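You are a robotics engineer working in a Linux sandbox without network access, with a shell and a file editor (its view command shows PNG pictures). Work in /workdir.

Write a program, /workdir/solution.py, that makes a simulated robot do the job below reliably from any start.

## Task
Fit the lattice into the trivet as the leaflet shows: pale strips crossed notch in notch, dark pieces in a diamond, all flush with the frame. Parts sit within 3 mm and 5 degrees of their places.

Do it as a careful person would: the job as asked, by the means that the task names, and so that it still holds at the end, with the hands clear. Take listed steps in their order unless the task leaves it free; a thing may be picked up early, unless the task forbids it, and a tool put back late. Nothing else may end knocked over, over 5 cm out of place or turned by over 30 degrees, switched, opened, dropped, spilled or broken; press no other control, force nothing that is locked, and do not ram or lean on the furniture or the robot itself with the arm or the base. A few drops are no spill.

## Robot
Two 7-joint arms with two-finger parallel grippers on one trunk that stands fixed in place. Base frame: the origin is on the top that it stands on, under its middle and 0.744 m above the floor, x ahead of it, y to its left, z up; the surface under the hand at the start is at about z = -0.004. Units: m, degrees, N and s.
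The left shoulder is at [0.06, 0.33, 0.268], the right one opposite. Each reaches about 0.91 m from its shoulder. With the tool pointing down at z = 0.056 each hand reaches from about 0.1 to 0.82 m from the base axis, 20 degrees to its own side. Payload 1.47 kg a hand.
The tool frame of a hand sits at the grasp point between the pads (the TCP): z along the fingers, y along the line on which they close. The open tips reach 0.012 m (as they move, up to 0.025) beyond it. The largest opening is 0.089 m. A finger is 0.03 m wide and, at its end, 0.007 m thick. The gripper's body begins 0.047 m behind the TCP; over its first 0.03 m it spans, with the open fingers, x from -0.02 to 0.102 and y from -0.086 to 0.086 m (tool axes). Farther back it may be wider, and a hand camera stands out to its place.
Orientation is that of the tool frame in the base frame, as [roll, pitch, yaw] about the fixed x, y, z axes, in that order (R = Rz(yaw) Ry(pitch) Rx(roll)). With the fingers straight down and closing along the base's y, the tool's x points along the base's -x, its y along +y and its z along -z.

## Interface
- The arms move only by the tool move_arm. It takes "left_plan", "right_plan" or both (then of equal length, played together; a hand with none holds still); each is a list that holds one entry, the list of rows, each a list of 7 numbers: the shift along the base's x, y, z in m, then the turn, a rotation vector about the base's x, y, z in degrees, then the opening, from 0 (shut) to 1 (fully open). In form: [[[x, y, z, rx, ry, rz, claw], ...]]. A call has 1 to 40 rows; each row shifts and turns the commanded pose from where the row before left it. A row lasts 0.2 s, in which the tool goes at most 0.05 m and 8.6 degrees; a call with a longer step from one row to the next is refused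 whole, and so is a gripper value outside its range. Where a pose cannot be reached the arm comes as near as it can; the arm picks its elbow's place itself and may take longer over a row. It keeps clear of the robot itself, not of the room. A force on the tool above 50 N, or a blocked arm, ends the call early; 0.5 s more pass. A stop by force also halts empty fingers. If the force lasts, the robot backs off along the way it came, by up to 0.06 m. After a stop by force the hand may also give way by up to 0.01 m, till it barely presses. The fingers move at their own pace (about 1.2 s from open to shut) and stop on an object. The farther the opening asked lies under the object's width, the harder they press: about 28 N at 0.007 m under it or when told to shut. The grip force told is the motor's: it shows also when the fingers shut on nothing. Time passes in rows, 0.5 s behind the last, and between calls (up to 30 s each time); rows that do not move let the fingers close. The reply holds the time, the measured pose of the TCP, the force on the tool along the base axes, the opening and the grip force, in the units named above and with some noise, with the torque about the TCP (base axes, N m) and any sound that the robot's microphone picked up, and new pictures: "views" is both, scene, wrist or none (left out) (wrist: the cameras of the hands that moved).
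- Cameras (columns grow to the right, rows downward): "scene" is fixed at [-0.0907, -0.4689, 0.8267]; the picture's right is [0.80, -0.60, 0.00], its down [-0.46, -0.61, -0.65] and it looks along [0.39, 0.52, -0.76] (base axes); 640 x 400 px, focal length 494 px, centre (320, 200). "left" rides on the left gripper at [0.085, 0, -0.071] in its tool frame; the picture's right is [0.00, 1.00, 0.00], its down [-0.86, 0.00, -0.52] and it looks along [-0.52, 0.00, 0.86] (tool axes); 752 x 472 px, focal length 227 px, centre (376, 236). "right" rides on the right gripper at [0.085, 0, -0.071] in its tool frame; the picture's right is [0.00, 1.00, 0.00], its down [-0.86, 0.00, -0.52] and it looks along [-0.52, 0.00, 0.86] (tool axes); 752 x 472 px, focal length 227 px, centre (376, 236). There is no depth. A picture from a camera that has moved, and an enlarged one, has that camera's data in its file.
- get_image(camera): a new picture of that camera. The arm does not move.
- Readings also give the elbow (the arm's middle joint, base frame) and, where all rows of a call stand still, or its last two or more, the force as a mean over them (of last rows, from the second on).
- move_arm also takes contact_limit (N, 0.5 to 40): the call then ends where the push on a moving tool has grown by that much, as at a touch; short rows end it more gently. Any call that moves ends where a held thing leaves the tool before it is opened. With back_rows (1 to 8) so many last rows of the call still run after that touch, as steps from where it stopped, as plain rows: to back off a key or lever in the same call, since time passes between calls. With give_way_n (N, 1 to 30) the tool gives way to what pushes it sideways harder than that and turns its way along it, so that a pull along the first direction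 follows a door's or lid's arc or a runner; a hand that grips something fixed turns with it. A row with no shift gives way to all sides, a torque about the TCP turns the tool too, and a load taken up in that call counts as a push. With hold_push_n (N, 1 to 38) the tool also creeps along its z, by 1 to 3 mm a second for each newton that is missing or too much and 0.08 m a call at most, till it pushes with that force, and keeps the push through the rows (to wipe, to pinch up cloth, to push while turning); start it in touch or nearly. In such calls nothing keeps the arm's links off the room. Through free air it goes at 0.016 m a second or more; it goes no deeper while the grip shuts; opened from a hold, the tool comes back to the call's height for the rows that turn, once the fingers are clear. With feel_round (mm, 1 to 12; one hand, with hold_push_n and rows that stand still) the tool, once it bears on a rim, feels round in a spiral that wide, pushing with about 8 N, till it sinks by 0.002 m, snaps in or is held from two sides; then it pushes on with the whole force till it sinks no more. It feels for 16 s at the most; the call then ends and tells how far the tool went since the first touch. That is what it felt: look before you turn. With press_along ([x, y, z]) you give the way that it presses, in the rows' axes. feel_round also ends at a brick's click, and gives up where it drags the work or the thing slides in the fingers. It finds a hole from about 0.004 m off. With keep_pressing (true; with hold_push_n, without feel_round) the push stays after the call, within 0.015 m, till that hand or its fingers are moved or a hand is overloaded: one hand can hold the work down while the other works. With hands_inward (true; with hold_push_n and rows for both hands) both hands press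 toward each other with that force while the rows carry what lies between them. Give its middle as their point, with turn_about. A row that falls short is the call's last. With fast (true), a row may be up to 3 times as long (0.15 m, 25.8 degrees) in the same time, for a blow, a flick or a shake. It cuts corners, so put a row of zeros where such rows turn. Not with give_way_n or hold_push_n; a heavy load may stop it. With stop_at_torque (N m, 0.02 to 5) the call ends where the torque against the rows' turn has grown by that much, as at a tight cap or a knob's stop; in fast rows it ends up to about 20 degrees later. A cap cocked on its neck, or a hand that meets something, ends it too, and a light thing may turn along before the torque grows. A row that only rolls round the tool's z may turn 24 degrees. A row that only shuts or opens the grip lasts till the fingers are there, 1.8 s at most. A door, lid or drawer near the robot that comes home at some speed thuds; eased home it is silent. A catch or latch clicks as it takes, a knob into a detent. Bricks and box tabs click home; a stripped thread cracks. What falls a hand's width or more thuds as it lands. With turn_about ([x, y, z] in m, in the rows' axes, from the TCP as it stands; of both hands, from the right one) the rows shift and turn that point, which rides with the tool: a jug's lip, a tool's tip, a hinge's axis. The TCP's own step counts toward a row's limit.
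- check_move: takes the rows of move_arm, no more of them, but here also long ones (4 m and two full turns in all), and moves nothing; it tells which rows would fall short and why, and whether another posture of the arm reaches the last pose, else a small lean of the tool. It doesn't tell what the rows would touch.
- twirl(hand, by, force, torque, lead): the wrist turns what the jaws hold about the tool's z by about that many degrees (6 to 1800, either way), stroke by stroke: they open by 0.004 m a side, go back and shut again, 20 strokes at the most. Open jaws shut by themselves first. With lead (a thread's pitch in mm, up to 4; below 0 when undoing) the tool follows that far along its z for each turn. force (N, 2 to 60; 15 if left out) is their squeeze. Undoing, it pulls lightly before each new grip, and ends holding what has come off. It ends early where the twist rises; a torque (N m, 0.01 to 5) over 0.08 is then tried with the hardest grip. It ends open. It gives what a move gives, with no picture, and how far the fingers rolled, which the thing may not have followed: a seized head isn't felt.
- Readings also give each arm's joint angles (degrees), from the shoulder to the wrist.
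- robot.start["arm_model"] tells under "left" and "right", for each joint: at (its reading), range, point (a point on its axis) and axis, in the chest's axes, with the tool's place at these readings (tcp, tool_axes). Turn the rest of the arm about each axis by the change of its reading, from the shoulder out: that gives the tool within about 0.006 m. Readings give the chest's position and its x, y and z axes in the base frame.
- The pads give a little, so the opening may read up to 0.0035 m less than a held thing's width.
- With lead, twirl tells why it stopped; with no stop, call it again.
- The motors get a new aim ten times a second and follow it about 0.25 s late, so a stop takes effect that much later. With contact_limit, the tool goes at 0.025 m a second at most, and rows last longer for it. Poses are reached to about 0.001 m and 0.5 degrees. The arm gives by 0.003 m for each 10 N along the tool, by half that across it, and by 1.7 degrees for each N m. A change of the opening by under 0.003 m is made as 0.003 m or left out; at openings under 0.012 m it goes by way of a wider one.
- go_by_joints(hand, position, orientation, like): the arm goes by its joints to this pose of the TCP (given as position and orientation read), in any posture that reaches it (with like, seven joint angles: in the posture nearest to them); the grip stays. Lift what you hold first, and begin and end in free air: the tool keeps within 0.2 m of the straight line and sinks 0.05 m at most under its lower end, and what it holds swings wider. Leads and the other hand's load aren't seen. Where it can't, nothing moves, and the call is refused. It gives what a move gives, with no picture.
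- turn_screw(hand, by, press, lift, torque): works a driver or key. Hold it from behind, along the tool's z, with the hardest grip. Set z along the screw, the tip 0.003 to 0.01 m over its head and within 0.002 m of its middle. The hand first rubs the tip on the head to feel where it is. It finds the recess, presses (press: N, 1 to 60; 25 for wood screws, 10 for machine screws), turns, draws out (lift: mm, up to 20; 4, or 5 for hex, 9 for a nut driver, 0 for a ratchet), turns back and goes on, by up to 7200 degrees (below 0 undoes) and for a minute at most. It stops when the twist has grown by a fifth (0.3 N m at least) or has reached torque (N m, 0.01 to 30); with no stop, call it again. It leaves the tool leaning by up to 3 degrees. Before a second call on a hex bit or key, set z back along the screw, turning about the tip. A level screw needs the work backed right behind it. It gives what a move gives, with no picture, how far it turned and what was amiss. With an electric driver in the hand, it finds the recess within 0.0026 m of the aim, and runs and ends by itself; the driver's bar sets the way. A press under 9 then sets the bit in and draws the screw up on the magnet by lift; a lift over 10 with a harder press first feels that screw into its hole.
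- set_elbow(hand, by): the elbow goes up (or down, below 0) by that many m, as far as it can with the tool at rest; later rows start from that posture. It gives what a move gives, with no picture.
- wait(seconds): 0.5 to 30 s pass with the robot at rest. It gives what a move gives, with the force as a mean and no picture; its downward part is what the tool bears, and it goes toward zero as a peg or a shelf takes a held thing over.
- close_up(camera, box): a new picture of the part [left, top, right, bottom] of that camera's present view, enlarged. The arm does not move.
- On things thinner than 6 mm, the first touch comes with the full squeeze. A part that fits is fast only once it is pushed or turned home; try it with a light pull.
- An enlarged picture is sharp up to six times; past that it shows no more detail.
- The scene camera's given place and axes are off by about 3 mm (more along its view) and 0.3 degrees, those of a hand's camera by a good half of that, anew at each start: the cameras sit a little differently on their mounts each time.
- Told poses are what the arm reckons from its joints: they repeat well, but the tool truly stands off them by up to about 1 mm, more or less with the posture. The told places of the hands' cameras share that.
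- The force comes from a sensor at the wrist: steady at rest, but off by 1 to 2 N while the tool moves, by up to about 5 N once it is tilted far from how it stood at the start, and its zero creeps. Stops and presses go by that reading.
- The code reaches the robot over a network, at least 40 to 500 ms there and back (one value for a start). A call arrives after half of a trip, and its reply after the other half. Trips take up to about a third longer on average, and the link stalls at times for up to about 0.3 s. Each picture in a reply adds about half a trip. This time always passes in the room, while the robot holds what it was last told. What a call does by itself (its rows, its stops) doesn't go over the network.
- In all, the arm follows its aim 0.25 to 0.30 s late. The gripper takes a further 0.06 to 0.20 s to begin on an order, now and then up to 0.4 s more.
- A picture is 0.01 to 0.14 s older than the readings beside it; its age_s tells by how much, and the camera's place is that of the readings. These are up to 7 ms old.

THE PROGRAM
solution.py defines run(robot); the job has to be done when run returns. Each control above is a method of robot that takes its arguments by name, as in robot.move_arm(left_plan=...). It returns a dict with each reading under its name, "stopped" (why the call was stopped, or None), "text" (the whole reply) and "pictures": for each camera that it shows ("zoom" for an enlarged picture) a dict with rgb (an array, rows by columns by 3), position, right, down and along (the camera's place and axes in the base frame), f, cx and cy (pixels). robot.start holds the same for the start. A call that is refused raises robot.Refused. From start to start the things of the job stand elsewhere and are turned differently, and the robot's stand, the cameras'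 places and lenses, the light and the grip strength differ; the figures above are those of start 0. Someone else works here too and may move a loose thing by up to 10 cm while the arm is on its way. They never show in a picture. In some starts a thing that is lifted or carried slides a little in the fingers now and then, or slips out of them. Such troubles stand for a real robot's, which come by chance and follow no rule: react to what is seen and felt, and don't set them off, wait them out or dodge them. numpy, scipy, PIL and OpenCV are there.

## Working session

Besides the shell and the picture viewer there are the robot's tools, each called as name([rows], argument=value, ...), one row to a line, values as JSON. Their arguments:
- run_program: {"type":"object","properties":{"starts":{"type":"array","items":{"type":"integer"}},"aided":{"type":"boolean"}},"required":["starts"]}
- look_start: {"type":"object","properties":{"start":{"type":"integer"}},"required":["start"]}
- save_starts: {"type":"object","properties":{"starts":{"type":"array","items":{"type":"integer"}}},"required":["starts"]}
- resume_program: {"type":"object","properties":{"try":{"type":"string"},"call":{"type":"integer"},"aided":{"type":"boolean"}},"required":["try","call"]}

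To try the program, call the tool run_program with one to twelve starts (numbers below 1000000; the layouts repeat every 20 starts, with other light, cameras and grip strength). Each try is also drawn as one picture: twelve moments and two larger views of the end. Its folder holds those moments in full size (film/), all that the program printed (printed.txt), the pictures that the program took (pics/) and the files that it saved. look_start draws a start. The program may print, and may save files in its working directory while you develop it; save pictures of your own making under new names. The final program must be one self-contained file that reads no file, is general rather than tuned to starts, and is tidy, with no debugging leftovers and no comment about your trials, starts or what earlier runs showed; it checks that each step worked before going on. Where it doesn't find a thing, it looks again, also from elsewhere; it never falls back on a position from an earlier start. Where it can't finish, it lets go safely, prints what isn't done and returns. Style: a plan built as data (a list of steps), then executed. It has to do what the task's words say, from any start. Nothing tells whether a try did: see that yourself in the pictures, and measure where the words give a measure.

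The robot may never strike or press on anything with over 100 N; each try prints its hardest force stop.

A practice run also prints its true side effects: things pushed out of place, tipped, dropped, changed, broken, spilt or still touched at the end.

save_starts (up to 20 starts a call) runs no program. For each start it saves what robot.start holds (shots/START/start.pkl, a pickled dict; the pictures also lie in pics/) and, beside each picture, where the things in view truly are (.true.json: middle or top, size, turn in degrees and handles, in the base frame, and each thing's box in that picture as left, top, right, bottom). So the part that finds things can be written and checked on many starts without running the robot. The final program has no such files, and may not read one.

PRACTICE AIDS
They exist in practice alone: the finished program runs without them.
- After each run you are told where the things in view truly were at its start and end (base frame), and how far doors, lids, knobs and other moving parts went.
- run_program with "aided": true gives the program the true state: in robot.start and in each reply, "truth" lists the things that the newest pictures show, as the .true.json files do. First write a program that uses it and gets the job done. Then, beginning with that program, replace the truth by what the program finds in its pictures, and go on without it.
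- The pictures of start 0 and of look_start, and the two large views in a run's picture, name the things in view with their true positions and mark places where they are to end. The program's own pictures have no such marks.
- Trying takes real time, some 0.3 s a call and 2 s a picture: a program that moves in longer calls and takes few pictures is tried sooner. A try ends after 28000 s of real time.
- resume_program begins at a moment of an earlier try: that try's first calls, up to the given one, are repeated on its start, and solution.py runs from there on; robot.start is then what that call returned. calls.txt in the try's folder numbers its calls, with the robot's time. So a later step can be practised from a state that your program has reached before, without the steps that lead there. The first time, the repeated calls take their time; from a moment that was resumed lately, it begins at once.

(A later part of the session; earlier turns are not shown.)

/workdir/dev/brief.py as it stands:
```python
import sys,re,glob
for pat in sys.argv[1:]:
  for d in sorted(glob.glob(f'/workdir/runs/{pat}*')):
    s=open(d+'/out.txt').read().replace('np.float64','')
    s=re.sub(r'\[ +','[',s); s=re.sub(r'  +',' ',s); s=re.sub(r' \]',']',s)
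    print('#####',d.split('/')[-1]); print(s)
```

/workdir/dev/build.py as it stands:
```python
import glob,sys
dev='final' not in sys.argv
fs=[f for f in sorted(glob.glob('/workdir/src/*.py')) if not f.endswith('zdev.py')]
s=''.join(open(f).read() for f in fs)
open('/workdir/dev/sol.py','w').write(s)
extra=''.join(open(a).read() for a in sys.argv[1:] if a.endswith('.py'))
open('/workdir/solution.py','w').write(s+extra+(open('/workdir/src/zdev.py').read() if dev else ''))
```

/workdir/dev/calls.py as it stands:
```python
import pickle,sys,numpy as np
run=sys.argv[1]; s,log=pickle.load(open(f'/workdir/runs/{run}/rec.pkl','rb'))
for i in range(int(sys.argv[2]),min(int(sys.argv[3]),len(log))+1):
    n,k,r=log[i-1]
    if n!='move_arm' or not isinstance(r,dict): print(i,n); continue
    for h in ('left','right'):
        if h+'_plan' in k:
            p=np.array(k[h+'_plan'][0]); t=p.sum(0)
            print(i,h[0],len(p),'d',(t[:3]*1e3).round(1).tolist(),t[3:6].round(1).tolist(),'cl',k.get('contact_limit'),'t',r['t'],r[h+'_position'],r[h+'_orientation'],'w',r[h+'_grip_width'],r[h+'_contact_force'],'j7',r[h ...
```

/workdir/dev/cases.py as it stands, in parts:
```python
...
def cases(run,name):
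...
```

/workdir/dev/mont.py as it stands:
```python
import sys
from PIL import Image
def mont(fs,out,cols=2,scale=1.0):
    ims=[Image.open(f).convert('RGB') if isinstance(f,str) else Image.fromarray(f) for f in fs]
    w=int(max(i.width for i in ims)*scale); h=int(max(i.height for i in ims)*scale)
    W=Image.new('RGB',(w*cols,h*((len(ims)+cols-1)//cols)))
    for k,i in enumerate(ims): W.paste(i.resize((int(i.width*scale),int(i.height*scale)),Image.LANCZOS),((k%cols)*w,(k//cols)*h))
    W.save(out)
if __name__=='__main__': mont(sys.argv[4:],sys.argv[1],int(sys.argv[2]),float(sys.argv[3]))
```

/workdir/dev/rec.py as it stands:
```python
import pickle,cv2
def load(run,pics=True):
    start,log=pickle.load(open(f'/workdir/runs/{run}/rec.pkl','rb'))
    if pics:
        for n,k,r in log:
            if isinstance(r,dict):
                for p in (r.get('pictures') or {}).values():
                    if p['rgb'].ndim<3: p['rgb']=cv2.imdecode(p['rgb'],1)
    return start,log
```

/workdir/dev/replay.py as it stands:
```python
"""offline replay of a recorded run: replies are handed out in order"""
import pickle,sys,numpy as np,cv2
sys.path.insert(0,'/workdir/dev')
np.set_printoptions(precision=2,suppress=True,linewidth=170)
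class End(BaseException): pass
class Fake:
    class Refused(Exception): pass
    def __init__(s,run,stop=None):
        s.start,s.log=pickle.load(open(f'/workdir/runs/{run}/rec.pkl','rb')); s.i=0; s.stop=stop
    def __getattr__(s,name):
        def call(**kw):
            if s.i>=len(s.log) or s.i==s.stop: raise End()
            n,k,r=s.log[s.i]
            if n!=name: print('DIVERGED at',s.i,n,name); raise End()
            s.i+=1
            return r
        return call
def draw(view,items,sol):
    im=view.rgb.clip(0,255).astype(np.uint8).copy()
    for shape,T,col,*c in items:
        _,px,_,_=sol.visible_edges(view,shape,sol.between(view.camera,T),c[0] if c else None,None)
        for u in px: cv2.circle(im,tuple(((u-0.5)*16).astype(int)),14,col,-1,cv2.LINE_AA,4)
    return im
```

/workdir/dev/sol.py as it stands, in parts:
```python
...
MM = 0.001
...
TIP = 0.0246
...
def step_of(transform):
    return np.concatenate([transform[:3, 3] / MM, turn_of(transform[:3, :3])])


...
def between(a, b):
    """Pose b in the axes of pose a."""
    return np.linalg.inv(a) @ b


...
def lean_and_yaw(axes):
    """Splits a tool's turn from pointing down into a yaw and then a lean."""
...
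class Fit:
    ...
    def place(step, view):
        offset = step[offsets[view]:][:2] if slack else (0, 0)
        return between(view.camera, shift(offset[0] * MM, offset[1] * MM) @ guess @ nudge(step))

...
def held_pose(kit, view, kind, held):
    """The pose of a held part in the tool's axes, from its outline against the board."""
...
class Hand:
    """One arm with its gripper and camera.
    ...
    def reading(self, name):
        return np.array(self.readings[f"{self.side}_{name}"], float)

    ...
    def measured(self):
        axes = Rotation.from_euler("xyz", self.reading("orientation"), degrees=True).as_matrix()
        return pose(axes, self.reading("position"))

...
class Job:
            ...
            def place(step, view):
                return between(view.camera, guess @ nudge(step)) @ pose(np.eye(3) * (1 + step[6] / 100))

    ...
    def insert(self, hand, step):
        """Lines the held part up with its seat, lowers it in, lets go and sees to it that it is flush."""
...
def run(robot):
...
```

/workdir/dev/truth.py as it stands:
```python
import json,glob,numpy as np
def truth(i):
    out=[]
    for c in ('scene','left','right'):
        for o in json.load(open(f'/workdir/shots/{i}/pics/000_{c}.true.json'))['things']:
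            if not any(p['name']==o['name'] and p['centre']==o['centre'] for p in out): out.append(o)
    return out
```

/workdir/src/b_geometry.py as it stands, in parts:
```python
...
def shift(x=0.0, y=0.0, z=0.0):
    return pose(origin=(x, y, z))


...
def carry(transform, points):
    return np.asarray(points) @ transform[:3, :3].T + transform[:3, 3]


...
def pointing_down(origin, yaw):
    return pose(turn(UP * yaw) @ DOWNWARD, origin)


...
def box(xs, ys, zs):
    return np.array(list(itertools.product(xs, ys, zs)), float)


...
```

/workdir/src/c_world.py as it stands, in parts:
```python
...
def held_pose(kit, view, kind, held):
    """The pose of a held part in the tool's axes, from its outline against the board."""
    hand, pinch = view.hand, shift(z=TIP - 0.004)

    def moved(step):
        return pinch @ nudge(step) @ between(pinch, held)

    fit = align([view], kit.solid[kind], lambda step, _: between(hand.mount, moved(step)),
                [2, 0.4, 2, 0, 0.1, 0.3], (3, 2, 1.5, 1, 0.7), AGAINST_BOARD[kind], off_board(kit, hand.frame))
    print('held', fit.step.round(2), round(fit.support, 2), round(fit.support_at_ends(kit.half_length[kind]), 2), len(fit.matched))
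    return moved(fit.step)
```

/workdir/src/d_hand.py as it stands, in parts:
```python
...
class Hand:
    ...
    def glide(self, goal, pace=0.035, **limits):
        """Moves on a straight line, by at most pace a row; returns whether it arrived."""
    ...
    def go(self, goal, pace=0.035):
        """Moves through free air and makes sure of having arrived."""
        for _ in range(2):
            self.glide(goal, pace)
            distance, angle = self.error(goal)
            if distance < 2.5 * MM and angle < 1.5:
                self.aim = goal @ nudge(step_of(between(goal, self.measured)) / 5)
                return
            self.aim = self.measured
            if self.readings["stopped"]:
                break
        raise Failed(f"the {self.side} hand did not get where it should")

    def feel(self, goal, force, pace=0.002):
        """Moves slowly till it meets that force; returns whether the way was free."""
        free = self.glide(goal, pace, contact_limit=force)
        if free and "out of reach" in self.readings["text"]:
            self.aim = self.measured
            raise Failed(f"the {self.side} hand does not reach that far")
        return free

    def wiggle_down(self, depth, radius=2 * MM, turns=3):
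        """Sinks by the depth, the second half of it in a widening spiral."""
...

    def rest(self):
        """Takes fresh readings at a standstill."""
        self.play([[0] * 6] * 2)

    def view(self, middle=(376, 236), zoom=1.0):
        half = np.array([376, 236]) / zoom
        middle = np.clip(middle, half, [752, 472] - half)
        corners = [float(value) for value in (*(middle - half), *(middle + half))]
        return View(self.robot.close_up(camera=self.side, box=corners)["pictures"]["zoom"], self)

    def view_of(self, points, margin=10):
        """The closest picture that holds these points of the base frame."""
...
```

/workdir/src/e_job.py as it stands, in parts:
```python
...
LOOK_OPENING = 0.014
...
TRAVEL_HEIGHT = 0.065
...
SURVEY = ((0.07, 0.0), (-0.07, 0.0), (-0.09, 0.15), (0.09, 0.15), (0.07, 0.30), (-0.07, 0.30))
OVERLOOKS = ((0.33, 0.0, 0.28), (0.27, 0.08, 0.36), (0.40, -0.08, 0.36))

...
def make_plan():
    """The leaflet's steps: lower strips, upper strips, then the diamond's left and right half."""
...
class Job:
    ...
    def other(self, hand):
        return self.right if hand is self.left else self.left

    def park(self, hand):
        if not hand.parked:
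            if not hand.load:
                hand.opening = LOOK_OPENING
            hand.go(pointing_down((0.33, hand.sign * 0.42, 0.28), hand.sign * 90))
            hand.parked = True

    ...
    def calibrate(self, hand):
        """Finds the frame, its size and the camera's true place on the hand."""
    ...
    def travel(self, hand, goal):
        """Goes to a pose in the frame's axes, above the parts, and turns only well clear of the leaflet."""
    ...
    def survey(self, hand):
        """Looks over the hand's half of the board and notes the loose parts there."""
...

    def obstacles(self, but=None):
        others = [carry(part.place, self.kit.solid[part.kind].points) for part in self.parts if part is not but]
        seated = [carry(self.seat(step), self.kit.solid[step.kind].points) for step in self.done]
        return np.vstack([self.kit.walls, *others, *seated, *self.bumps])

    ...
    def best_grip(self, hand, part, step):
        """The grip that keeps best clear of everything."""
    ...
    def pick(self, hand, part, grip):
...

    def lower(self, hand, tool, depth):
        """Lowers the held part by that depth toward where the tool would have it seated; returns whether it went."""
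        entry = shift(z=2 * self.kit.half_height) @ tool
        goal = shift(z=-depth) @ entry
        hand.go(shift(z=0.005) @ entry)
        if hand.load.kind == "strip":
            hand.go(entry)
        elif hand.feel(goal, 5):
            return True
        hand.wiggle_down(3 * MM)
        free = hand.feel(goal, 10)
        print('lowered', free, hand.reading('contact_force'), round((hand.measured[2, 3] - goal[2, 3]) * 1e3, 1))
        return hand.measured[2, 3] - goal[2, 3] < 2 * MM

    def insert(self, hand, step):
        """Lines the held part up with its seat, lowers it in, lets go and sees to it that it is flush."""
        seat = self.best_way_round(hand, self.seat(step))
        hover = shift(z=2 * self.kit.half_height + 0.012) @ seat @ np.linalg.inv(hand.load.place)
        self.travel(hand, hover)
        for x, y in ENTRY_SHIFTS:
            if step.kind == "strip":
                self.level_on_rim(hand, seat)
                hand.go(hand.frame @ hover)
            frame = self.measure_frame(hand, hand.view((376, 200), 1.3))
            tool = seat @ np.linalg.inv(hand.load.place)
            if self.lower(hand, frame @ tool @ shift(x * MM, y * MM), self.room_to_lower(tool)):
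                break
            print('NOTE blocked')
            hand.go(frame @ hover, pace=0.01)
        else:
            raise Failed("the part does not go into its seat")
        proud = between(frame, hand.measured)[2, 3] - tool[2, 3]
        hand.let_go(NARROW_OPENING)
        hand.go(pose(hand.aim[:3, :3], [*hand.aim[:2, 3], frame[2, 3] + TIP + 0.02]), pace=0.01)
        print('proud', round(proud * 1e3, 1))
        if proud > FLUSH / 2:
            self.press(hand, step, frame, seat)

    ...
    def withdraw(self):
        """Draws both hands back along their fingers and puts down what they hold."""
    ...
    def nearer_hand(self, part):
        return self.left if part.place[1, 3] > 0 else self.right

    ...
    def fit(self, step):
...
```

```bash
cd /workdir && python3 dev/brief.py 023_start22 | awk -F'[][]' '$2>=268 && $2<=286'; python3 dev/calls.py 023_start22 280 287;  python3 dev/brief.py 023_start37 | awk -F'[][]' '$2>=116 && $2<=240';
```

```text
[269] sight [-0.5 0.1 -0. -0. 0. 0.1] 1.0 cost 0.0
[272] grip 0.0057 [-0.3 0.1 -0.1]
[274] held [-0.11 0.23 0.99 -0. -0. 0.03] 0.98 0.91 47
[278] frame [0.31 -0.32 0.07 0.02 -0.01 0.01] 0.71
[282] proud 8.5
[285] STOPPED stopped in row 1 (right hand): the force on the tool passed its limit at 50 N (the readings are from after the stop); the commanded pose is now the measured one
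[285] TROUBLE the right hand did not get where it should
280 r 8 d [-0.1, 0.1, -14.6] [-0.0, 0.0, -0.0] cl 5 t 515.1 [0.4233, -0.0242, 0.0552] [-180.0, -0.2, 47.3] w 0.0057 [-0.2, 0.1, -0.2] j7 -15.4  
281 r 1 d [0.0, 0.0, 0.0] [0.0, 0.0, 0.0] cl None t 517.0 [0.4234, -0.0242, 0.0553] [179.9, -0.2, 47.3] w 0.012 [-0.1, 0.3, -0.2] j7 -15.4  
282 r 2 d [0.0, 0.0, 18.5] [0.0, 0.0, 0.0] cl None t 518.3 [0.4231, -0.0243, 0.0746] [179.9, -0.3, 47.3] w 0.012 [-0.1, 0.2, -0.3] j7 -14.0  
283 r 1 d [0.6, 0.3, -0.1] [-0.1, 0.1, -0.0] cl None t 519.9 [0.424, -0.0241, 0.0741] [179.9, -0.2, 47.3] w 0.0 [0.0, 0.4, -0.2] j7 -14.1  
284 r 17 d [-0.0, 0.1, -32.0] [-0.0, 0.0, -0.0] cl 8 t 523.6 [0.4242, -0.0236, 0.054] [179.9, -0.2, 47.3] w 0.0 [0.3, 0.6, 1.3] j7 -15.3 stopped in row 14 (right hand): the force on the tool changed by as mu 
285 r 1 d [-0.0, 0.0, 20.1] [0.0, 0.0, 0.0] cl None t 524.7 [0.4239, -0.0239, 0.0541] [179.9, -0.2, 47.3] w 0.0 [-0.2, 0.3, -0.2] j7 -15.3 stopped in row 1 (right hand): the force on the tool passed its limit  
286 r 7 d [-0.1, -0.1, 40.0] [0.0, 0.0, 0.0] cl None t 527.1 [0.4247, -0.0241, 0.0949] [179.9, -0.2, 47.3] w 0.0 [-0.2, 0.3, -0.1] j7 -12.7  
287 r 8 d [2.7, -61.3, 145.3] [-0.2, 0.2, 44.9] cl None t 529.6 [0.4265, -0.0858, 0.2402] [179.8, -0.2, 91.9] w 0.0141 [-0.2, 0.3, -0.4] j7 -56.0  
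[116] lowered True [-0.4 -0.6 1.1] 0.1
[118] proud 0.1
[118] ===== upper strip 1
[121] sight [-0.2 0.1 -0. 0. -0.4 0.] 1.0 cost 0.1
[124] grip 0.0056 [0.2 -0.5 -0.2]
[126] held [0.62 -0.11 0.99 -0. 0. -0.08] 1.0 0.6 91
[131] level -1.6
[134] frame [0.79 -0.13 0.51 -0.03 -0. 0.01] 0.84
[138] lowered False [-0.1 0.1 -0.3] 7.1
[138] NOTE blocked
[141] level 0.1
[144] frame [0.59 -0.52 0.78 -0.03 0.02 -0.01] 0.85
[148] lowered False [0.1 0.6 0.3] 6.6
[148] NOTE blocked
[151] level -0.4
[154] frame [0.53 -0.61 0.7 -0.01 0.02 0.02] 0.87
[158] lowered True [-0.1 0. -0.6] -0.5
[160] proud -0.5
[160] ===== upper strip 2
[163] sight [-0.3 0.4 -0.1 0. -0.5 0.] 1.0 cost 0.0
[166] grip 0.0056 [0. 0. -0.9]
[168] held [0.28 -0.08 1.21 -0. 0.01 -0.11] 1.0 0.6 98
[173] level -2.1
[176] frame [-0.15 0.33 0.59 -0.01 0.07 0.03] 0.83
[180] lowered True [0. 0.4 1.3] -0.3
[182] proud -0.3
[182] ===== upper strip 3
[185] sight [-0.2 0.6 -0.1 0. -0.5 0.] 1.0 cost 0.0
[188] grip 0.0056 [0. -2.6 -0.5]
[190] held [0.47 -0.12 1.08 -0. 0.01 -0.05] 0.99 0.6 90
[195] level -1.9
[198] frame [0.12 0.39 0.79 -0.02 0.02 0.16] 0.81
[202] lowered True [-0.4 -0.3 -0.2] -0.7
[204] proud -0.7
[204] ===== left piece 1
[207] sight [-0.9 0.9 0. -0. 0.1 0.] 1.0 cost 0.1
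[210] grip 0.0056 [0.4 0.5 0.]
[212] held [1.73 -0.15 -1.27 0. -0.01 -0.21] 0.87 0.55 45
[216] frame [0.43 -0.33 -0.14 -0.02 0.02 0.13] 0.8
[220] lowered False [0.2 0.9 0.3] 7.4
[220] NOTE blocked
[222] frame [0.55 -0.06 0.14 -0.03 0.02 0.13] 0.78
[226] lowered True [-4. -3.1 15.3] 7.0
[226] NOTE blocked
[228] frame [0.57 -0.31 -0.16 -0.03 0.01 0.17] 0.8
[232] lowered True [-2.5 -0.8 9.6] 4.9
[232] NOTE blocked
[234] frame [0.51 -0.37 -0.07 -0.03 0.01 0.13] 0.79
[238] lowered True [-1.9 -0.9 8.8] 3.8
[238] NOTE blocked
[239] TROUBLE the part does not go into its seat
```

```bash
cd /workdir && sed -i "s#s.start,s.log=pickle.load(open(f'/workdir/runs/{run}/rec.pkl','rb'))#s.start,s.log=load(run)#; s#^np.set_printoptions#from rec import load\nnp.set_printoptions#" dev/replay.py && cp dev/sol.py dev/sol023.py && cat > dev/t_low.py <<'E'
import sys,glob,os,importlib,pickle; sys.path.insert(0,'/workdir/dev')
from replay import *
from multiprocessing import Pool
sol=importlib.import_module(sys.argv[1]); sol.print=lambda *a:None
def f(run):
    out=[]; cur={}
    oi,ol,ow=sol.Job.insert,sol.Job.lower,sol.Hand.wiggle_down
    def ins(self,hand,step): cur['step']=step; cur['n']=0; return oi(self,hand,step)
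    def wig(self,*a,**k):
        cur['e']=self.measured; r=ow(self,*a,**k); cur['w']=self.measured; cur['f']=self.measured[:3,:3].T@self.reading('contact_force'); cur['t']=self.measured[:3,:3].T@self.reading('wrist_torque'); return r
    def low(self,hand,tool,depth):
        cur['e']=None; h=hand.measured; held=hand.load.place.copy(); i=hand.robot.i
        r=ol(self,hand,tool,depth)
        out.append(dict(run=run,call=i,step=cur['step'].name,n=cur['n'],ok=r,tool=tool,hover=h,held=held,entry=cur['e'],wig=cur.get('w'),f=cur.get('f'),t=cur.get('t'),end=hand.measured,j=hand.reading('joint angles'))); cur['n']+=1
        return r
    sol.Job.insert,sol.Job.lower,sol.Hand.wiggle_down=ins,low,wig
    try: sol.run(Fake(run))
    except End: pass
    sol.Job.insert,sol.Job.lower,sol.Hand.wiggle_down=oi,ol,ow
    return out
runs=[os.path.basename(d) for d in sorted(glob.glob('/workdir/runs/'+sys.argv[2]+'*'))]
R=sum(Pool(2,maxtasksperchild=1).map(f,runs,1),[]); pickle.dump(R,open('/tmp/low.pkl','wb'))
E
time python3 dev/t_low.py sol023 023; cat > /tmp/p.py <<'E'
import sys,pickle; sys.path.insert(0,'/workdir/dev')
import sol,numpy as np
np.set_printoptions(precision=2,suppress=True,linewidth=170)
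R=pickle.load(open('/tmp/low.pkl','rb'))
for r in R:
    if r['step']=='upper strip 1' or ('strip' in r['step'] and (not r['ok'] or r['n'])):
        e=sol.step_of(sol.between(r['tool'],r['entry'])); w=sol.step_of(sol.between(r['tool'],r['wig']))
        print(r['run'][-2:],r['step'][0],r['step'][-1],r['n'],'ok ' if r['ok'] else 'BAD','yaw%4d'%sol.lean_and_yaw(r['tool'][:3,:3])[1],'hx%3d hy%5.2f'%tuple(r['held'][:2,3]*1e3),'entry %5.1f %5.1f p%5.2f y%5.2f'%tuple(e[[0,1,4,5]]),'wig %5.1f %5.1f %5.1f y%5.2f'%tuple(w[[0,1,2,5]]),r['f'].round(1),r['t'])
E
python3 /tmp/p.py
```

```text
22 u 1 0 ok  yaw-177 hx-23 hy 0.06 entry   0.1  -0.4 p-0.02 y-0.10 wig   0.2   0.0 -14.4 y-0.10 [-0.   0.8  0.1] [0.01 0.05 0.04]
27 u 1 0 BAD yaw 177 hx-24 hy-0.23 entry   0.4   1.0 p-0.04 y 0.11 wig   0.7   0.2 -15.7 y 0.12 [-0.3 -0.7  0.4] [ 0.    0.05 -0.02]
27 u 1 1 BAD yaw 177 hx-24 hy-0.23 entry   0.4  -0.3 p-0.15 y 0.08 wig   0.7  -0.6 -15.5 y 0.08 [ 0.4 -1.8  0.3] [ 0.03  0.06 -0.01]
27 u 1 2 ok  yaw 177 hx-24 hy-0.23 entry   0.0  -0.4 p 0.06 y 0.17 wig   0.4  -0.2 -15.6 y-0.02 [ 0.   0.6 -0.2] [-0.03  0.05 -0.  ]
27 u 2 0 BAD yaw 177 hx-24 hy-0.23 entry   0.4   0.3 p 0.22 y-0.05 wig   0.8   0.2 -15.2 y-0.05 [-0.2 -0.5 -0.2] [-0.02  0.    0.03]
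27 u 2 1 BAD yaw 177 hx-24 hy-0.23 entry  -0.1   0.0 p 0.21 y-0.01 wig   0.4  -0.6 -15.5 y-0.01 [ 0.6 -2.   0.2] [0.04 0.06 0.02]
27 u 2 2 ok  yaw 177 hx-24 hy-0.23 entry   0.2   0.2 p-0.08 y 0.03 wig   0.5   0.2 -15.5 y 0.03 [-0.1  0.1 -0.4] [-0.04  0.03  0.01]
27 u 3 0 BAD yaw 177 hx-24 hy-0.23 entry   0.7   0.1 p-0.32 y-0.05 wig   0.8   0.4 -16.2 y-0.05 [-0.5 -0.2 -0.1] [0.   0.06 0.04]
27 u 3 1 ok  yaw 177 hx-24 hy-0.23 entry  -0.0  -0.1 p 0.09 y-0.06 wig   0.3  -0.5 -15.5 y-0.06 [ 0.5 -1.5 -0.9] [0.07 0.02 0.05]
28 l 3 0 BAD yaw  83 hx -1 hy 0.35 entry   0.1  -0.1 p-0.13 y 0.04 wig  -0.4  -0.2 -15.8 y 0.14 [-0.8  0.5  0.3] [-0.01  0.08  0.01]
28 l 3 1 ok  yaw  83 hx -1 hy 0.35 entry  -0.1   0.4 p 0.21 y 0.17 wig  -0.7  -0.4 -15.0 y 0.17 [-1.6 -1.3  0.5] [0.02 0.05 0.02]
28 u 1 0 ok  yaw 173 hx-23 hy 0.13 entry   0.2  -0.5 p 0.05 y 0.13 wig   0.7   0.3 -15.4 y 0.13 [ 0.1 -0.9  0.2] [-0.1  -0.01  0.03]
29 u 1 0 BAD yaw 177 hx-25 hy-0.33 entry  -0.1   0.2 p-0.08 y-0.12 wig   0.1  -0.5 -15.8 y-0.13 [0.4 0.3 0.2] [-0.04 -0.03 -0.01]
29 u 1 1 BAD yaw 177 hx-25 hy-0.33 entry   0.3  -0.2 p 0.02 y-0.10 wig  -0.2  -0.4 -16.0 y-0.10 [-0.4 -0.2  0.4] [ 0.01 -0.07 -0.  ]
29 u 1 2 ok  yaw 177 hx-25 hy-0.33 entry   0.3  -0.2 p-0.08 y 0.06 wig   0.0   0.4 -15.6 y 0.16 [-2.2 -0.  -0.4] [-0.   -0.07 -0.02]
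30 u 1 0 BAD yaw-173 hx-23 hy 0.10 entry   0.3  -0.2 p-0.14 y-0.18 wig   0.3   0.4 -14.4 y-0.08 [-0.9 -0.3  0.7] [ 0.01  0.   -0.03]
30 u 1 1 BAD yaw-173 hx-23 hy 0.10 entry  -0.6   0.6 p 0.16 y-0.04 wig   0.4  -0.5 -15.2 y-0.04 [ 0.  -0.3  1. ] [ 0.05 -0.06 -0.03]
30 u 1 2 ok  yaw-173 hx-23 hy 0.10 entry   0.2   0.4 p-0.25 y 0.15 wig   0.7   0.1 -15.0 y 0.05 [-0.7  0.2  0.1] [0.03 0.02 0.  ]
31 u 1 0 ok  yaw-175 hx-23 hy 0.02 entry  -0.1   0.6 p 0.05 y-0.14 wig   0.7   0.3 -15.1 y-0.14 [-0.5 -0.  -0.1] [0.01 0.   0.01]
33 u 1 0 ok  yaw-174 hx-24 hy-0.04 entry   0.4  -0.2 p-0.19 y 0.15 wig   0.1  -0.1 -15.9 y 0.15 [-0.7  1.   0.5] [-0.01 -0.09 -0.01]
33 u 2 0 BAD yaw-175 hx-25 hy 0.04 entry  -0.4   0.2 p 0.20 y 0.07 wig  -0.1   0.1 -15.4 y-0.03 [-1.4 -0.3  1.7] [ 0.05 -0.22 -0.05]
33 u 2 1 ok  yaw-175 hx-25 hy 0.04 entry  -0.0   0.4 p 0.10 y 0.17 wig   0.5  -0.3 -15.8 y-0.13 [ 0.5 -0.3  0.4] [ 0.09 -0.06  0.06]
34 u 1 0 BAD yaw-179 hx-24 hy-0.08 entry   0.4  -0.0 p-0.04 y 0.14 wig   0.4   0.2 -16.4 y 0.04 [ 0.3 -0.1 -0.4] [ 0.08 -0.15 -0.01]
34 u 1 1 BAD yaw-179 hx-24 hy-0.08 entry   0.3   0.1 p 0.08 y-0.02 wig   1.3  -0.6 -16.2 y 0.08 [ 0.9 -0.1 -0.5] [ 0.09 -0.15 -0.01]
34 u 1 2 ok  yaw-179 hx-24 hy-0.08 entry  -0.0  -0.2 p 0.07 y-0.00 wig   0.9  -0.1 -16.5 y 0.10 [0.1 1.1 0.1] [ 0.05 -0.11 -0.05]
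35 l 2 0 BAD yaw  92 hx  0 hy 0.26 entry  -0.3  -0.1 p-0.05 y-0.15 wig   0.8   0.4 -14.8 y-0.05 [ 0.1  0.  -0.1] [-0.01  0.05 -0.  ]
35 l 2 1 ok  yaw  92 hx  0 hy 0.26 entry   0.2   0.2 p-0.04 y-0.13 wig   0.1  -0.4 -15.1 y-0.03 [ 1.  -0.6  0.5] [-0.02  0.01  0.03]
35 u 1 0 BAD yaw-177 hx-23 hy-0.00 entry   0.1  -0.0 p-0.14 y-0.27 wig   0.2   0.1 -15.5 y-0.07 [-0.8 -0.4  0.8] [-0.01 -0.01  0.02]
35 u 1 1 BAD yaw-177 hx-23 hy-0.00 entry   0.3  -0.7 p 0.04 y 0.42 wig   0.6  -0.6 -14.8 y 0.12 [-0.3 -0.8  0.9] [ 0.01  0.04 -0.06]
35 u 1 2 ok  yaw-177 hx-23 hy-0.00 entry   0.3   0.1 p-0.15 y 0.21 wig   0.5   0.1 -15.4 y 0.11 [-0.7  0.1  0.6] [-0.07 -0.   -0.01]
37 u 1 0 BAD yaw-179 hx-23 hy-0.08 entry   0.0   0.2 p 0.29 y-0.02 wig   0.2   0.9 -15.6 y 0.08 [-0.6 -0.1  1.1] [ 0.05 -0.05  0.05]
37 u 1 1 BAD yaw-179 hx-23 hy-0.08 entry   0.2   0.4 p-0.09 y 0.15 wig   0.7  -0.5 -14.6 y 0.15 [-0.1 -0.8  0.7] [-0.01  0.05 -0.01]
37 u 1 2 ok  yaw-179 hx-23 hy-0.08 entry   0.6  -0.2 p 0.01 y 0.08 wig   0.7   0.1 -15.5 y 0.18 [0.1 0.7 0.8] [ 0.03 -0.02  0.02]
38 u 1 0 BAD yaw-178 hx-24 hy-0.23 entry   0.3  -0.0 p-0.11 y 0.14 wig  -0.0   0.3 -14.9 y 0.04 [ 0.  -0.4  0.1] [-0.03 -0.07  0.02]
38 u 1 1 BAD yaw-178 hx-24 hy-0.23 entry   0.5  -0.0 p 0.09 y 0.03 wig  -0.2  -0.5 -16.2 y 0.03 [ 0.7 -0.5  0. ] [ 0.02 -0.02  0.02]
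38 u 1 2 ok  yaw-178 hx-24 hy-0.23 entry   0.1  -0.6 p 0.00 y 0.06 wig   0.5  -0.2 -15.5 y 0.06 [-0.3  0.9 -0.3] [ 0.01 -0.03  0.01]
38 u 3 0 BAD yaw-178 hx-24 hy-0.28 entry   0.2   0.2 p-0.19 y-0.07 wig   0.0   0.0 -15.0 y 0.03 [-0.4  0.1 -0.1] [ 0.06 -0.04  0.04]
38 u 3 1 BAD yaw-178 hx-24 hy-0.28 entry   0.3  -0.3 p-0.08 y 0.01 wig   0.7  -0.2 -15.0 y 0.01 [ 0.  -0.2  0. ] [ 0.08 -0.01  0.02]
38 u 3 2 ok  yaw-178 hx-24 hy-0.28 entry   0.3  -0.0 p-0.08 y 0.03 wig   0.8  -0.1 -15.3 y 0.03 [-0.9  1.2  0.1] [-0.04 -0.04  0.02]
39 u 1 0 ok  yaw-179 hx-24 hy 0.12 entry  -0.1   0.0 p-0.07 y 0.01 wig   0.2   0.1 -14.9 y 0.01 [0.3 0.3 0.1] [-0.07 -0.   -0.01]
real	2m13.865s
user	4m12.365s
sys	0m1.836s
```

```bash
cd /workdir; cat > dev/t_held.py <<'E'
import sys; sys.path.insert(0,'/workdir/dev')
from cases import *
import os
from multiprocessing import Pool
def f(run):
    out=[]
    for call,(kit,view,kind,held) in cases(run,'held_pose'):
        L=[]; sol.print=lambda *a:L.append(a)
        T=sol.held_pose(kit,view,kind,held)
        if isinstance(T,sol.Part): T=T.place
        _,st,sup,ends,n=L[-1]
        if kind=='piece' and (abs(st[0])>1 or sup<0.9 or ends<0.7) or kind=='strip' and (sup<0.9 or abs(st[0])>1.2):
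            im=draw(view,[(kit.solid[kind],view.tool@T,(0,255,0),sol.BRIGHTER),(kit.solid[kind],view.tool@held,(255,0,0),sol.BRIGHTER)],sol)
            out.append((run,call,kind,st.round(1),sup,ends,im))
    return out
runs=[os.path.basename(d) for d in sorted(glob.glob('/workdir/runs/'+sys.argv[1]+'*'))]
R=sum(Pool(2).map(f,runs),[])
for r in R: print(*r[:-1])
mont([r[-1] for r in R[:12]],'/tmp/m.png',3,0.66)
E
python3 dev/t_held.py 023
```

```text
023_start22 389 piece [ 0.3  0.1  0.6  0.   0.  -0.1] 0.89 0.88
023_start27 261 piece [ 0.3  0.1 -0.5 -0.  -0.   0. ] 0.83 0.47
023_start27 381 piece [-0.6  0.1  1.1 -0.  -0.   0. ] 1.0 0.6
023_start28 105 strip [-1.   0.3  2.1  0.  -0.   0.1] 0.8 0.6
023_start28 231 piece [ 1.1 -0.  -0.6  0.  -0.  -0.2] 1.0 0.91
023_start28 251 piece [-0.2 -0.1  1.9  0.  -0.  -0. ] 1.0 0.6
023_start29 212 piece [ 1.1 -0.1 -1.   0.  -0.  -0.4] 1.0 0.91
023_start30 212 piece [ 0.1  0.4  0.8  0.  -0.  -0.3] 0.86 0.91
023_start30 231 piece [-0.5  0.4  0.9  0.  -0.  -0.3] 0.8 0.91
023_start30 271 piece [ 1.2  0.3 -1.2  0.  -0.  -0.3] 0.96 0.91
023_start30 311 piece [-0.4  0.2  1.4 -0.  -0.   0. ] 1.0 0.6
023_start30 331 piece [-0.2  0.2  0.6 -0.  -0.   0. ] 0.93 0.6
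023_start31 211 piece [ 1.9  0.  -1.6 -0.  -0.   0.1] 0.87 0.58
023_start31 230 piece [ 1.7 -0.  -1.3 -0.  -0.  -0. ] 1.0 0.91
023_start31 249 piece [ 1.6 -0.  -1.2 -0.  -0.   0.1] 1.0 0.91
023_start31 308 piece [ 1.  -0.2  0.7  0.  -0.  -0.2] 0.8 0.41
023_start31 330 piece [ 1.1  0.2  0.9 -0.   0.   0.2] 0.94 0.8
023_start33 300 piece [-0.3  0.   1.4 -0.  -0.  -0. ] 1.0 0.6
023_start33 340 piece [ 1.1  0.6  0.1 -0.   0.   0.2] 0.54 0.51
023_start34 212 piece [ 1.1 -0.2 -1.5  0.  -0.  -0.1] 1.0 0.91
023_start34 330 piece [-0.7 -0.2  1.2  0.  -0.  -0.1] 1.0 0.6
023_start34 350 piece [ 0.4  0.4 -0.4 -0.   0.   0.8] 0.74 0.64
023_start35 360 piece [-0.4 -0.2  1.8 -0.  -0.  -0. ] 1.0 0.6
023_start37 212 piece [ 1.7 -0.2 -1.3  0.  -0.  -0.2] 0.87 0.55
023_start37 267 piece [ 1.5 -0.1 -0.7 -0.  -0.  -0.2] 1.0 0.91
023_start37 287 piece [ 0.5  0.   0.9 -0.   0.   0. ] 0.93 0.6
023_start37 347 piece [ 1.2 -0.1  1.1  0.  -0.  -0.4] 1.0 0.91
023_start38 395 piece [-0.9 -0.1  1.4  0.  -0.  -0. ] 1.0 0.6
023_start38 431 piece [ 1.2 -0.1  0.2 -0.  -0.   0.2] 1.0 0.91
023_start39 295 piece [-0.2  0.4  0.8 -0.  -0.   0. ] 0.97 0.6
```

View /tmp/m.png

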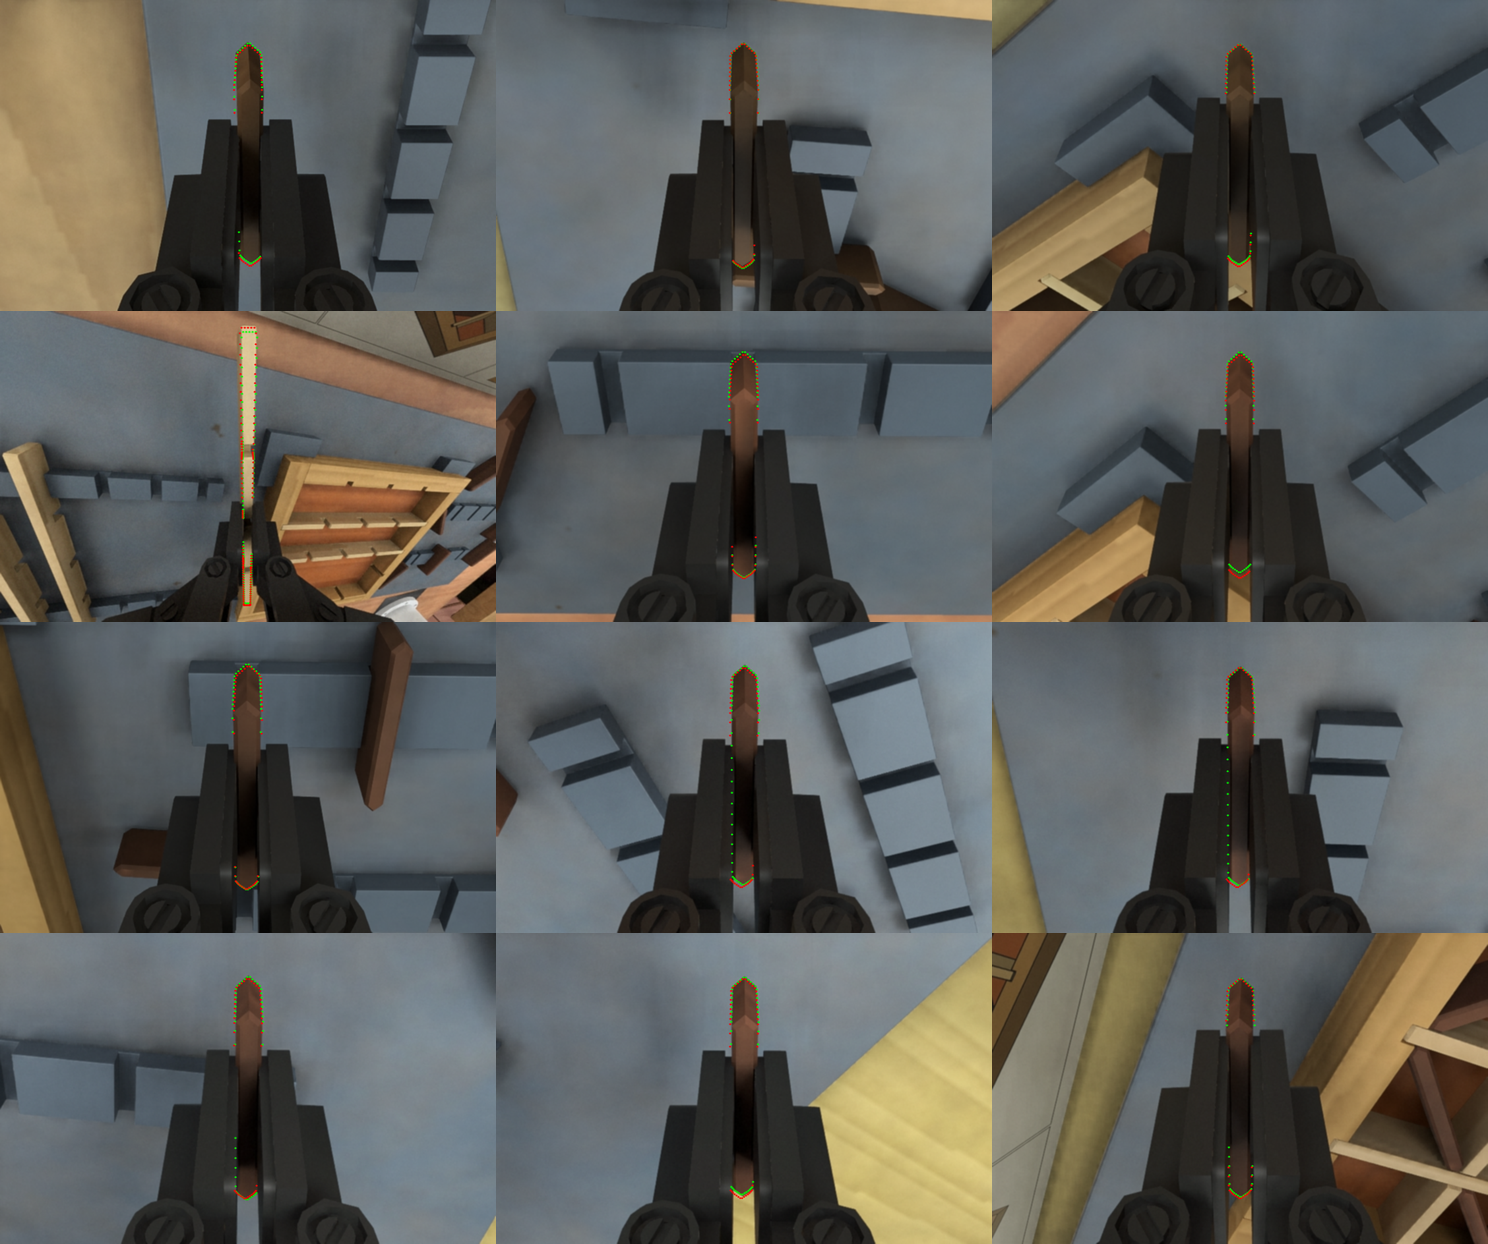

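```bash
cd /workdir && cat > dev/t_slide.py <<'E'
import sys; sys.path.insert(0,'/workdir/dev')
from cases import *
import os,re
def crop(p):
    f=1100; us,vs=np.meshgrid(np.arange(-45,45),np.arange(-230,420))
    return cv2.remap(p['rgb'],(us/f*p['f']+p['cx']-.5).astype('f'),(vs/f*p['f']+p['cy']-.5).astype('f'),cv2.INTER_CUBIC)
out=[]
for d in sorted(glob.glob('/workdir/runs/'+sys.argv[1]+'*')):
    run=os.path.basename(d); s,log=load(run); L=open(d+'/out.txt').read().splitlines(); a=None; lv=[]
    for l in L:
        m=re.match(r'\[(\d+)\] (\S+) (.*)',l)
        if not m: continue
        i,w,rest=int(m[1]),m[2],m[3]
        if w=='=====': step=rest
        if w=='held': a=crop(log[i-1][2]['pictures']['zoom']); h=[float(x) for x in rest.split(']')[0][1:].split()]
        if w=='level' and a is not None: lv.append(round(float(rest)+h[2],1))
        if w=='frame' and a is not None:
            b=crop(log[i-1][2]['pictures']['zoom'])
            if 'piece' in step: out.append((run,step,a,b)); lv.append('p%.1f'%(h[0]*.86+h[2]*.5))
            a=None
    print(run,*lv)
pickle.dump(out,open('/tmp/sl.pkl','wb'))
ims=[np.hstack([a[120:330,15:-15],b[120:330,15:-15],np.zeros((210,6,3),'u1')]) for r,s,a,b in out if r[-2:] in sys.argv[2:]]
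mont(ims,'/tmp/m.png',12,1)
E
python3 dev/t_slide.py 023 31 38 37 22
```

```text
023_start22 -0.1 -0.1 1.0 -0.5 -0.2 -0.4 p0.5 p0.5 p0.4 p0.2 p0.4 p0.5 p0.5 p0.6 p0.5
023_start27 -0.4 -0.5 -0.2 -0.8 -1.0 -0.7 p0.2 p0.0 p-0.0 p-0.1 p0.1 p0.0 p0.1 p0.0
023_start28 -0.4 -0.2 0.7 -0.9 -0.7 -0.7 p0.9 p0.7 p0.8 p0.7 p0.6 p0.8 p0.7 p0.9
023_start29 -0.5 -0.8 -0.7 -1.1 -0.9 -0.8 p0.4 p0.3 p-0.2 p-0.1 p0.2 p-0.0 p0.3 p-0.2
023_start30 -0.3 -0.6 -0.8 -0.9 -0.6 -0.6 p0.5 p0.1 p0.3 p0.4 p-0.0 p0.4 p0.1 p-0.0
023_start31 -0.6 -0.4 -0.9 -0.7 -0.7 -0.8 p0.8 p0.8 p0.8 p1.1 p1.4 p0.9 p0.7 p1.0
023_start33 0.4 -0.7 -1.0 -0.8 -1.0 -1.1 p0.3 p0.2 p0.5 p0.2 p0.7 p0.5 p0.0 p1.0
023_start34 -0.6 0.3 -0.8 -1.0 -1.1 -0.9 p0.2 p-0.6 p-0.1 p-0.1 p-0.1 p-0.4 p0.0 p0.2
023_start35 -0.2 -0.2 0.9 -0.7 -0.7 -0.7 p0.6 p0.3 p0.3 p0.0 p-0.1 p0.4 p0.3 p0.6
023_start37 -0.5 -0.5 -0.9 -0.6 -0.9 -0.8 p0.9 p0.9 p0.9 p0.9 p1.1 p1.5 p0.6 p0.2 p0.3
023_start38 -0.4 -0.7 -0.2 -0.9 -0.9 -0.8 p-0.0 p0.0 p0.1 p-0.1 p-0.1 p0.1 p-0.1 p1.1
023_start39 -0.4 -0.1 -0.6 -1.2 -0.8 -1.0 p0.5 p0.1 p0.1 p-0.0 p0.2 p0.3 p0.2 p0.1
```

View /tmp/m.png

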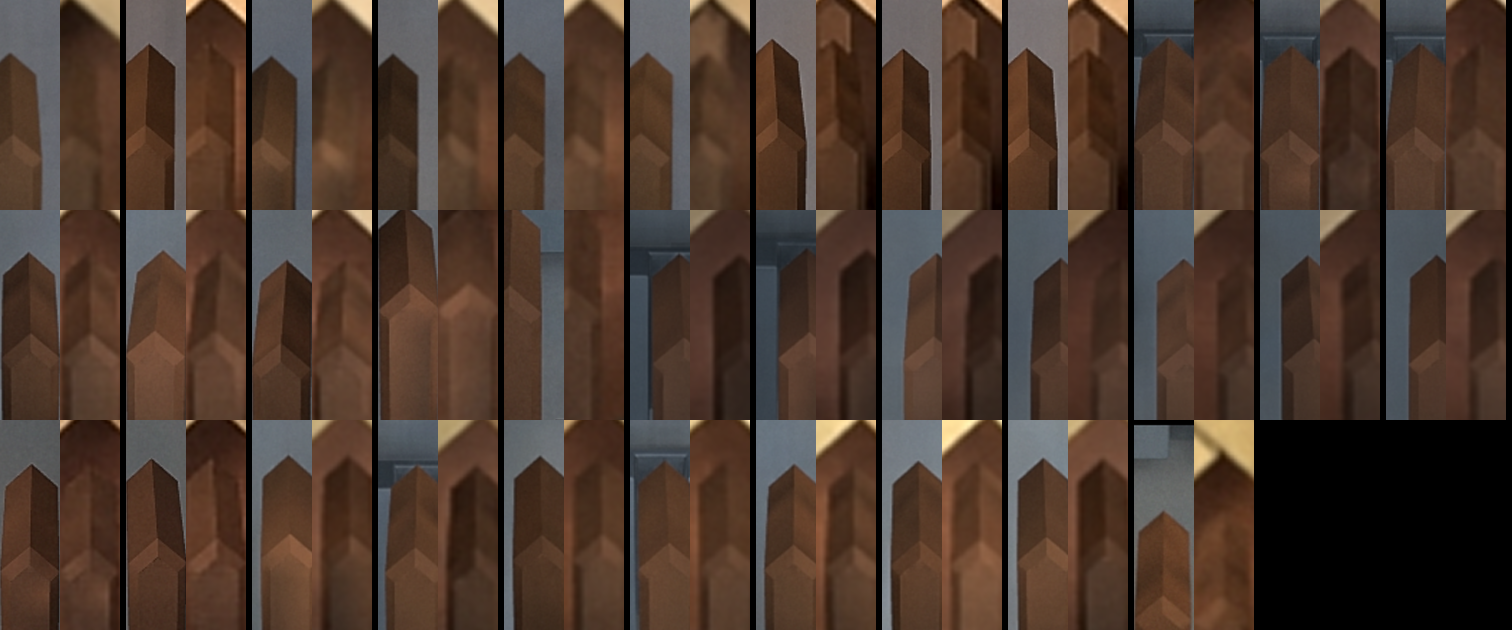

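```bash
cd /workdir && cat > /tmp/p.py <<'E'
import sys,pickle,re; sys.path.insert(0,'/workdir/dev')
import sol,numpy as np
from rec import load
np.set_printoptions(precision=2,suppress=True,linewidth=170)
R=pickle.load(open('/tmp/low.pkl','rb')); rows=[]; logs={}
for r in R:
    if 'piece' not in r['step'] or r['n'] or (r['run'][-2:]=='22' and r['call']>290): continue
    L=[l for l in open(f"runs/{r['run']}/out.txt") if '] held' in l and int(l[1:l.index(']')])<=r['call']]
    h=np.array([float(x) for x in L[-1].split('[')[2].split(']')[0].split()])
    if r['run'] not in logs: logs={r['run']:load(r['run'],False)[1]}
    rep=logs[r['run']][r['call']+1][2]
    f=r['tool'][:3,:3].T@rep['right_contact_force']
    e=sol.step_of(sol.between(r['tool'],r['end'] if r['entry'] is None else r['entry']))
    rows.append((int(r['run'][-2:]),r['entry'] is None,h[0],h[1],h[2],e[0],e[1],f[0],f[1]))
A=np.array(rows,float)
print(len(A),A[:,1].mean())
for lo,hi in ((-2,-.4),(-.4,0),(0,.4),(.4,.8),(.8,1.2),(1.2,3)):
    m=(A[:,2]>lo)&(A[:,2]<=hi); print(lo,hi,m.sum(),A[m,1].mean().round(2))
best=[]
for a in np.arange(0,1.01,.2):
  for b in np.arange(0,.61,.1):
    for c in np.arange(-.6,.61,.2):
      for d in (0,.5,1):
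        ex=(a*A[:,2]+b*A[:,4]+c)-A[:,2]+A[:,5]-0.2; ey=(d-1)*A[:,3]+A[:,6]
        s=np.abs(ex)+np.abs(ey); ok=A[:,1]>0
        best.append(((s[ok][:,None]<s[~ok]).mean(),a,b,c,d))
for b in sorted(best)[-8:]: print(np.array(b))
for run in np.unique(A[:,0]): print(run,A[A[:,0]==run,1])
E
python3 /tmp/p.py
```

```text
94 0.8723404255319149
-2 -0.4 10 0.8
-0.4 0 31 0.94
0 0.4 21 0.81
0.4 0.8 15 0.93
0.8 1.2 11 0.82
1.2 3 6 0.83
[0.77 0.4  0.1  0.2  0.5 ]
[0.77 0.2  0.   0.4  0.5 ]
[0.77 0.2  0.   0.2  0.5 ]
[0.77 0.8  0.   0.2  0.5 ]
[0.77 0.4  0.   0.2  1.  ]
[0.77 0.6  0.   0.2  0.5 ]
[0.78 0.4  0.   0.2  0.5 ]
[0.79 0.6  0.   0.2  1.  ]
22.0 [0. 1. 1. 1. 1.]
27.0 [1. 0. 1. 1. 1. 1. 1. 1.]
28.0 [1. 1. 1. 1. 0. 1. 1. 1.]
29.0 [1. 1. 1. 1. 0. 1. 1. 1.]
30.0 [1. 1. 1. 1. 1. 1. 1. 1.]
31.0 [1. 1. 1. 1. 1. 0. 1. 1.]
33.0 [1. 1. 1. 1. 1. 1. 1. 0.]
34.0 [1. 1. 1. 1. 1. 0. 1. 1.]
35.0 [1. 1. 1. 1. 1. 1. 1. 1.]
37.0 [0. 1. 1. 1. 1. 1. 1. 1. 1.]
38.0 [0. 1. 1. 1. 0. 1. 1. 1.]
39.0 [0. 1. 1. 1. 0. 1. 1. 1.]
```

```bash
cd /workdir && cat > dev/ed.py <<'E'
class Ed:
    def __init__(s,name): s.p='/workdir/src/'+name; s.s=open(s.p).read()
    def __call__(s,a,b):
        assert s.s.count(a)==1,(s.s.count(a),a)
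        s.s=s.s.replace(a,b); open(s.p,'w').write(s.s)
    def span(s,a,z,b):
        """replace from a up to (not including) z"""
        assert s.s.count(a)==1,(s.s.count(a),a)
        i=s.s.index(a); j=s.s.index(z,i+1) if z else len(s.s)
        s.s=s.s[:i]+b+s.s[j:]; open(s.p,'w').write(s.s)
E
python3 - <<'E'
import sys; sys.path.insert(0,'dev')
from ed import Ed
e=Ed('c_world.py')
e('''[2, 0.4, 2, 0, 0.1, 0.3], (3''','''spread, (3''')
e('''    hand, pinch = view.hand, shift(z=TIP - 0.004)
''','''    hand, pinch = view.hand, shift(z=TIP - 0.004)
    spread = [0.5 if kind == "strip" else 0.15, 0.4, 2, 0, 0.1, 0.3]
''')
e=Ed('e_job.py')
e.span('''    def lower(self, hand, tool, depth):''','''    def insert(''','''    def lower(self, hand, step, tool, depth):
        """Lowers the held part by that depth toward where the tool would have it seated; returns whether it went.

        A strip would tip in the fingers rather than press, so it is wiggled past each mouth
        that it has to enter: the slots in the rim, and the notches of the strips below.
        """
        entry = shift(z=2 * self.kit.half_height) @ tool
        goal = shift(z=-depth) @ entry
        hand.go(shift(z=0.005) @ entry)
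        if step.kind == "strip":
            hand.go(entry)
        elif hand.feel(goal, 5):
            return True
        hand.wiggle_down(3 * MM)
        notch = self.kit.half_height - MM / 2
        if step.notches < 0 and depth > notch + 3 * MM and hand.feel(shift(z=-notch) @ entry, 10):
            hand.wiggle_down(3 * MM)
        free = hand.feel(goal, 10)
        print('lowered', free, hand.reading('contact_force'), round((hand.measured[2, 3] - goal[2, 3]) * 1e3, 1))
        return hand.measured[2, 3] - goal[2, 3] < 2 * MM

''')
e("self.lower(hand, frame @","self.lower(hand, step, frame @")
e('''OVERLOOKS =''','''ROUND_VIEWS = ((-0.10, -0.07, 90), (0.07, -0.10, 180), (0.07, 0.10, 180), (-0.03, 0.10, 225))
OVERLOOKS =''')
e('''    def obstacles(self''','''    def look_round(self, hand, middle, half):
        """Pictures of a square of the board from four sides."""
        views = []
        for x, y, yaw in ROUND_VIEWS:
            eye = pointing_down((middle[0] + x, middle[1] + hand.sign * y, 0.28), hand.sign * yaw)
            self.travel(hand, eye @ shift(*-hand.told_camera))
            views.append(hand.view_of(carry(hand.frame @ shift(*middle), box((-half, half), (-half, half), (0,)))))
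        return views

    def obstacles(self''')
e=Ed('d_hand.py')
e('''            if self.readings["stopped"]:
                break
''','''            if self.readings["stopped"] and goal[2, 3] - self.aim[2, 3] < 0.9 * distance:
                break
''')
e('''"""Moves through free air and makes sure of having arrived."""''','''"""Moves through free air and makes sure of having arrived; after a stop it only goes on upward."""''')
e.span('''    def rest(self)''','''    def view(self''','')
E
cat > /tmp/x_drop.py <<'E'

def parts_astray(job, hand, views): pass
def run(robot):
    job = Job(robot)
    job.park(job.left); job.park(job.right)
    for hand in (job.right, job.left):
        job.park(job.other(hand)); job.calibrate(hand); job.survey(hand)
    rng = np.random.default_rng(int(abs(robot.start['left_position'][0] * 1e4) + abs(robot.start['right_position'][1]) * 1e8))
    plan = make_plan()
    y = job.left.frame[1, 3]
    k = 1 if y < -0.075 else 4 if y < -0.05 else 9 if y > 0.06 else 6
    for step in plan[:k]:
        print('=====', step.name); job.fit(step)
    parts_astray(job, job.busy, job.look_round(job.busy, (0, 0), 0.13))
    for n, step in enumerate(plan[k:k + 5]):
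        try:
            part, grip = min(((p, job.best_grip(job.nearer_hand(p), p, step)) for p in job.parts if p.kind == step.kind), key=lambda q: q[1].cost)
            hand = job.nearer_hand(part); job.park(job.other(hand)); job.pick(hand, part, grip)
            side = n == 1
            spot = pointing_down((rng.uniform(-.05, .05), rng.uniform(-.05, .05) + hand.sign * (0.25 if side else 0.03), TRAVEL_HEIGHT + 0.015 * (n > 0)), hand.sign * rng.uniform(70, 190))
            job.travel(hand, shift(z=0.02) @ between(hand.frame, hand.aim)); job.travel(hand, spot)
            hand.load = None; hand.opening = 0.02
            hand.glide(shift(y=-0.08 * hand.sign) @ hand.aim, pace=0.025)
            hand.opening = LOOK_OPENING
            if side: job.survey(hand)
            parts_astray(job, hand, job.look_round(hand, (0, hand.sign * 0.22 * side), 0.13))
        except Failed as e:
            print('TROUBLE', e); job.withdraw()
E
python3 dev/build.py /tmp/x_drop.py && python3 dev/lint.py
```

```text
unused look_round
```

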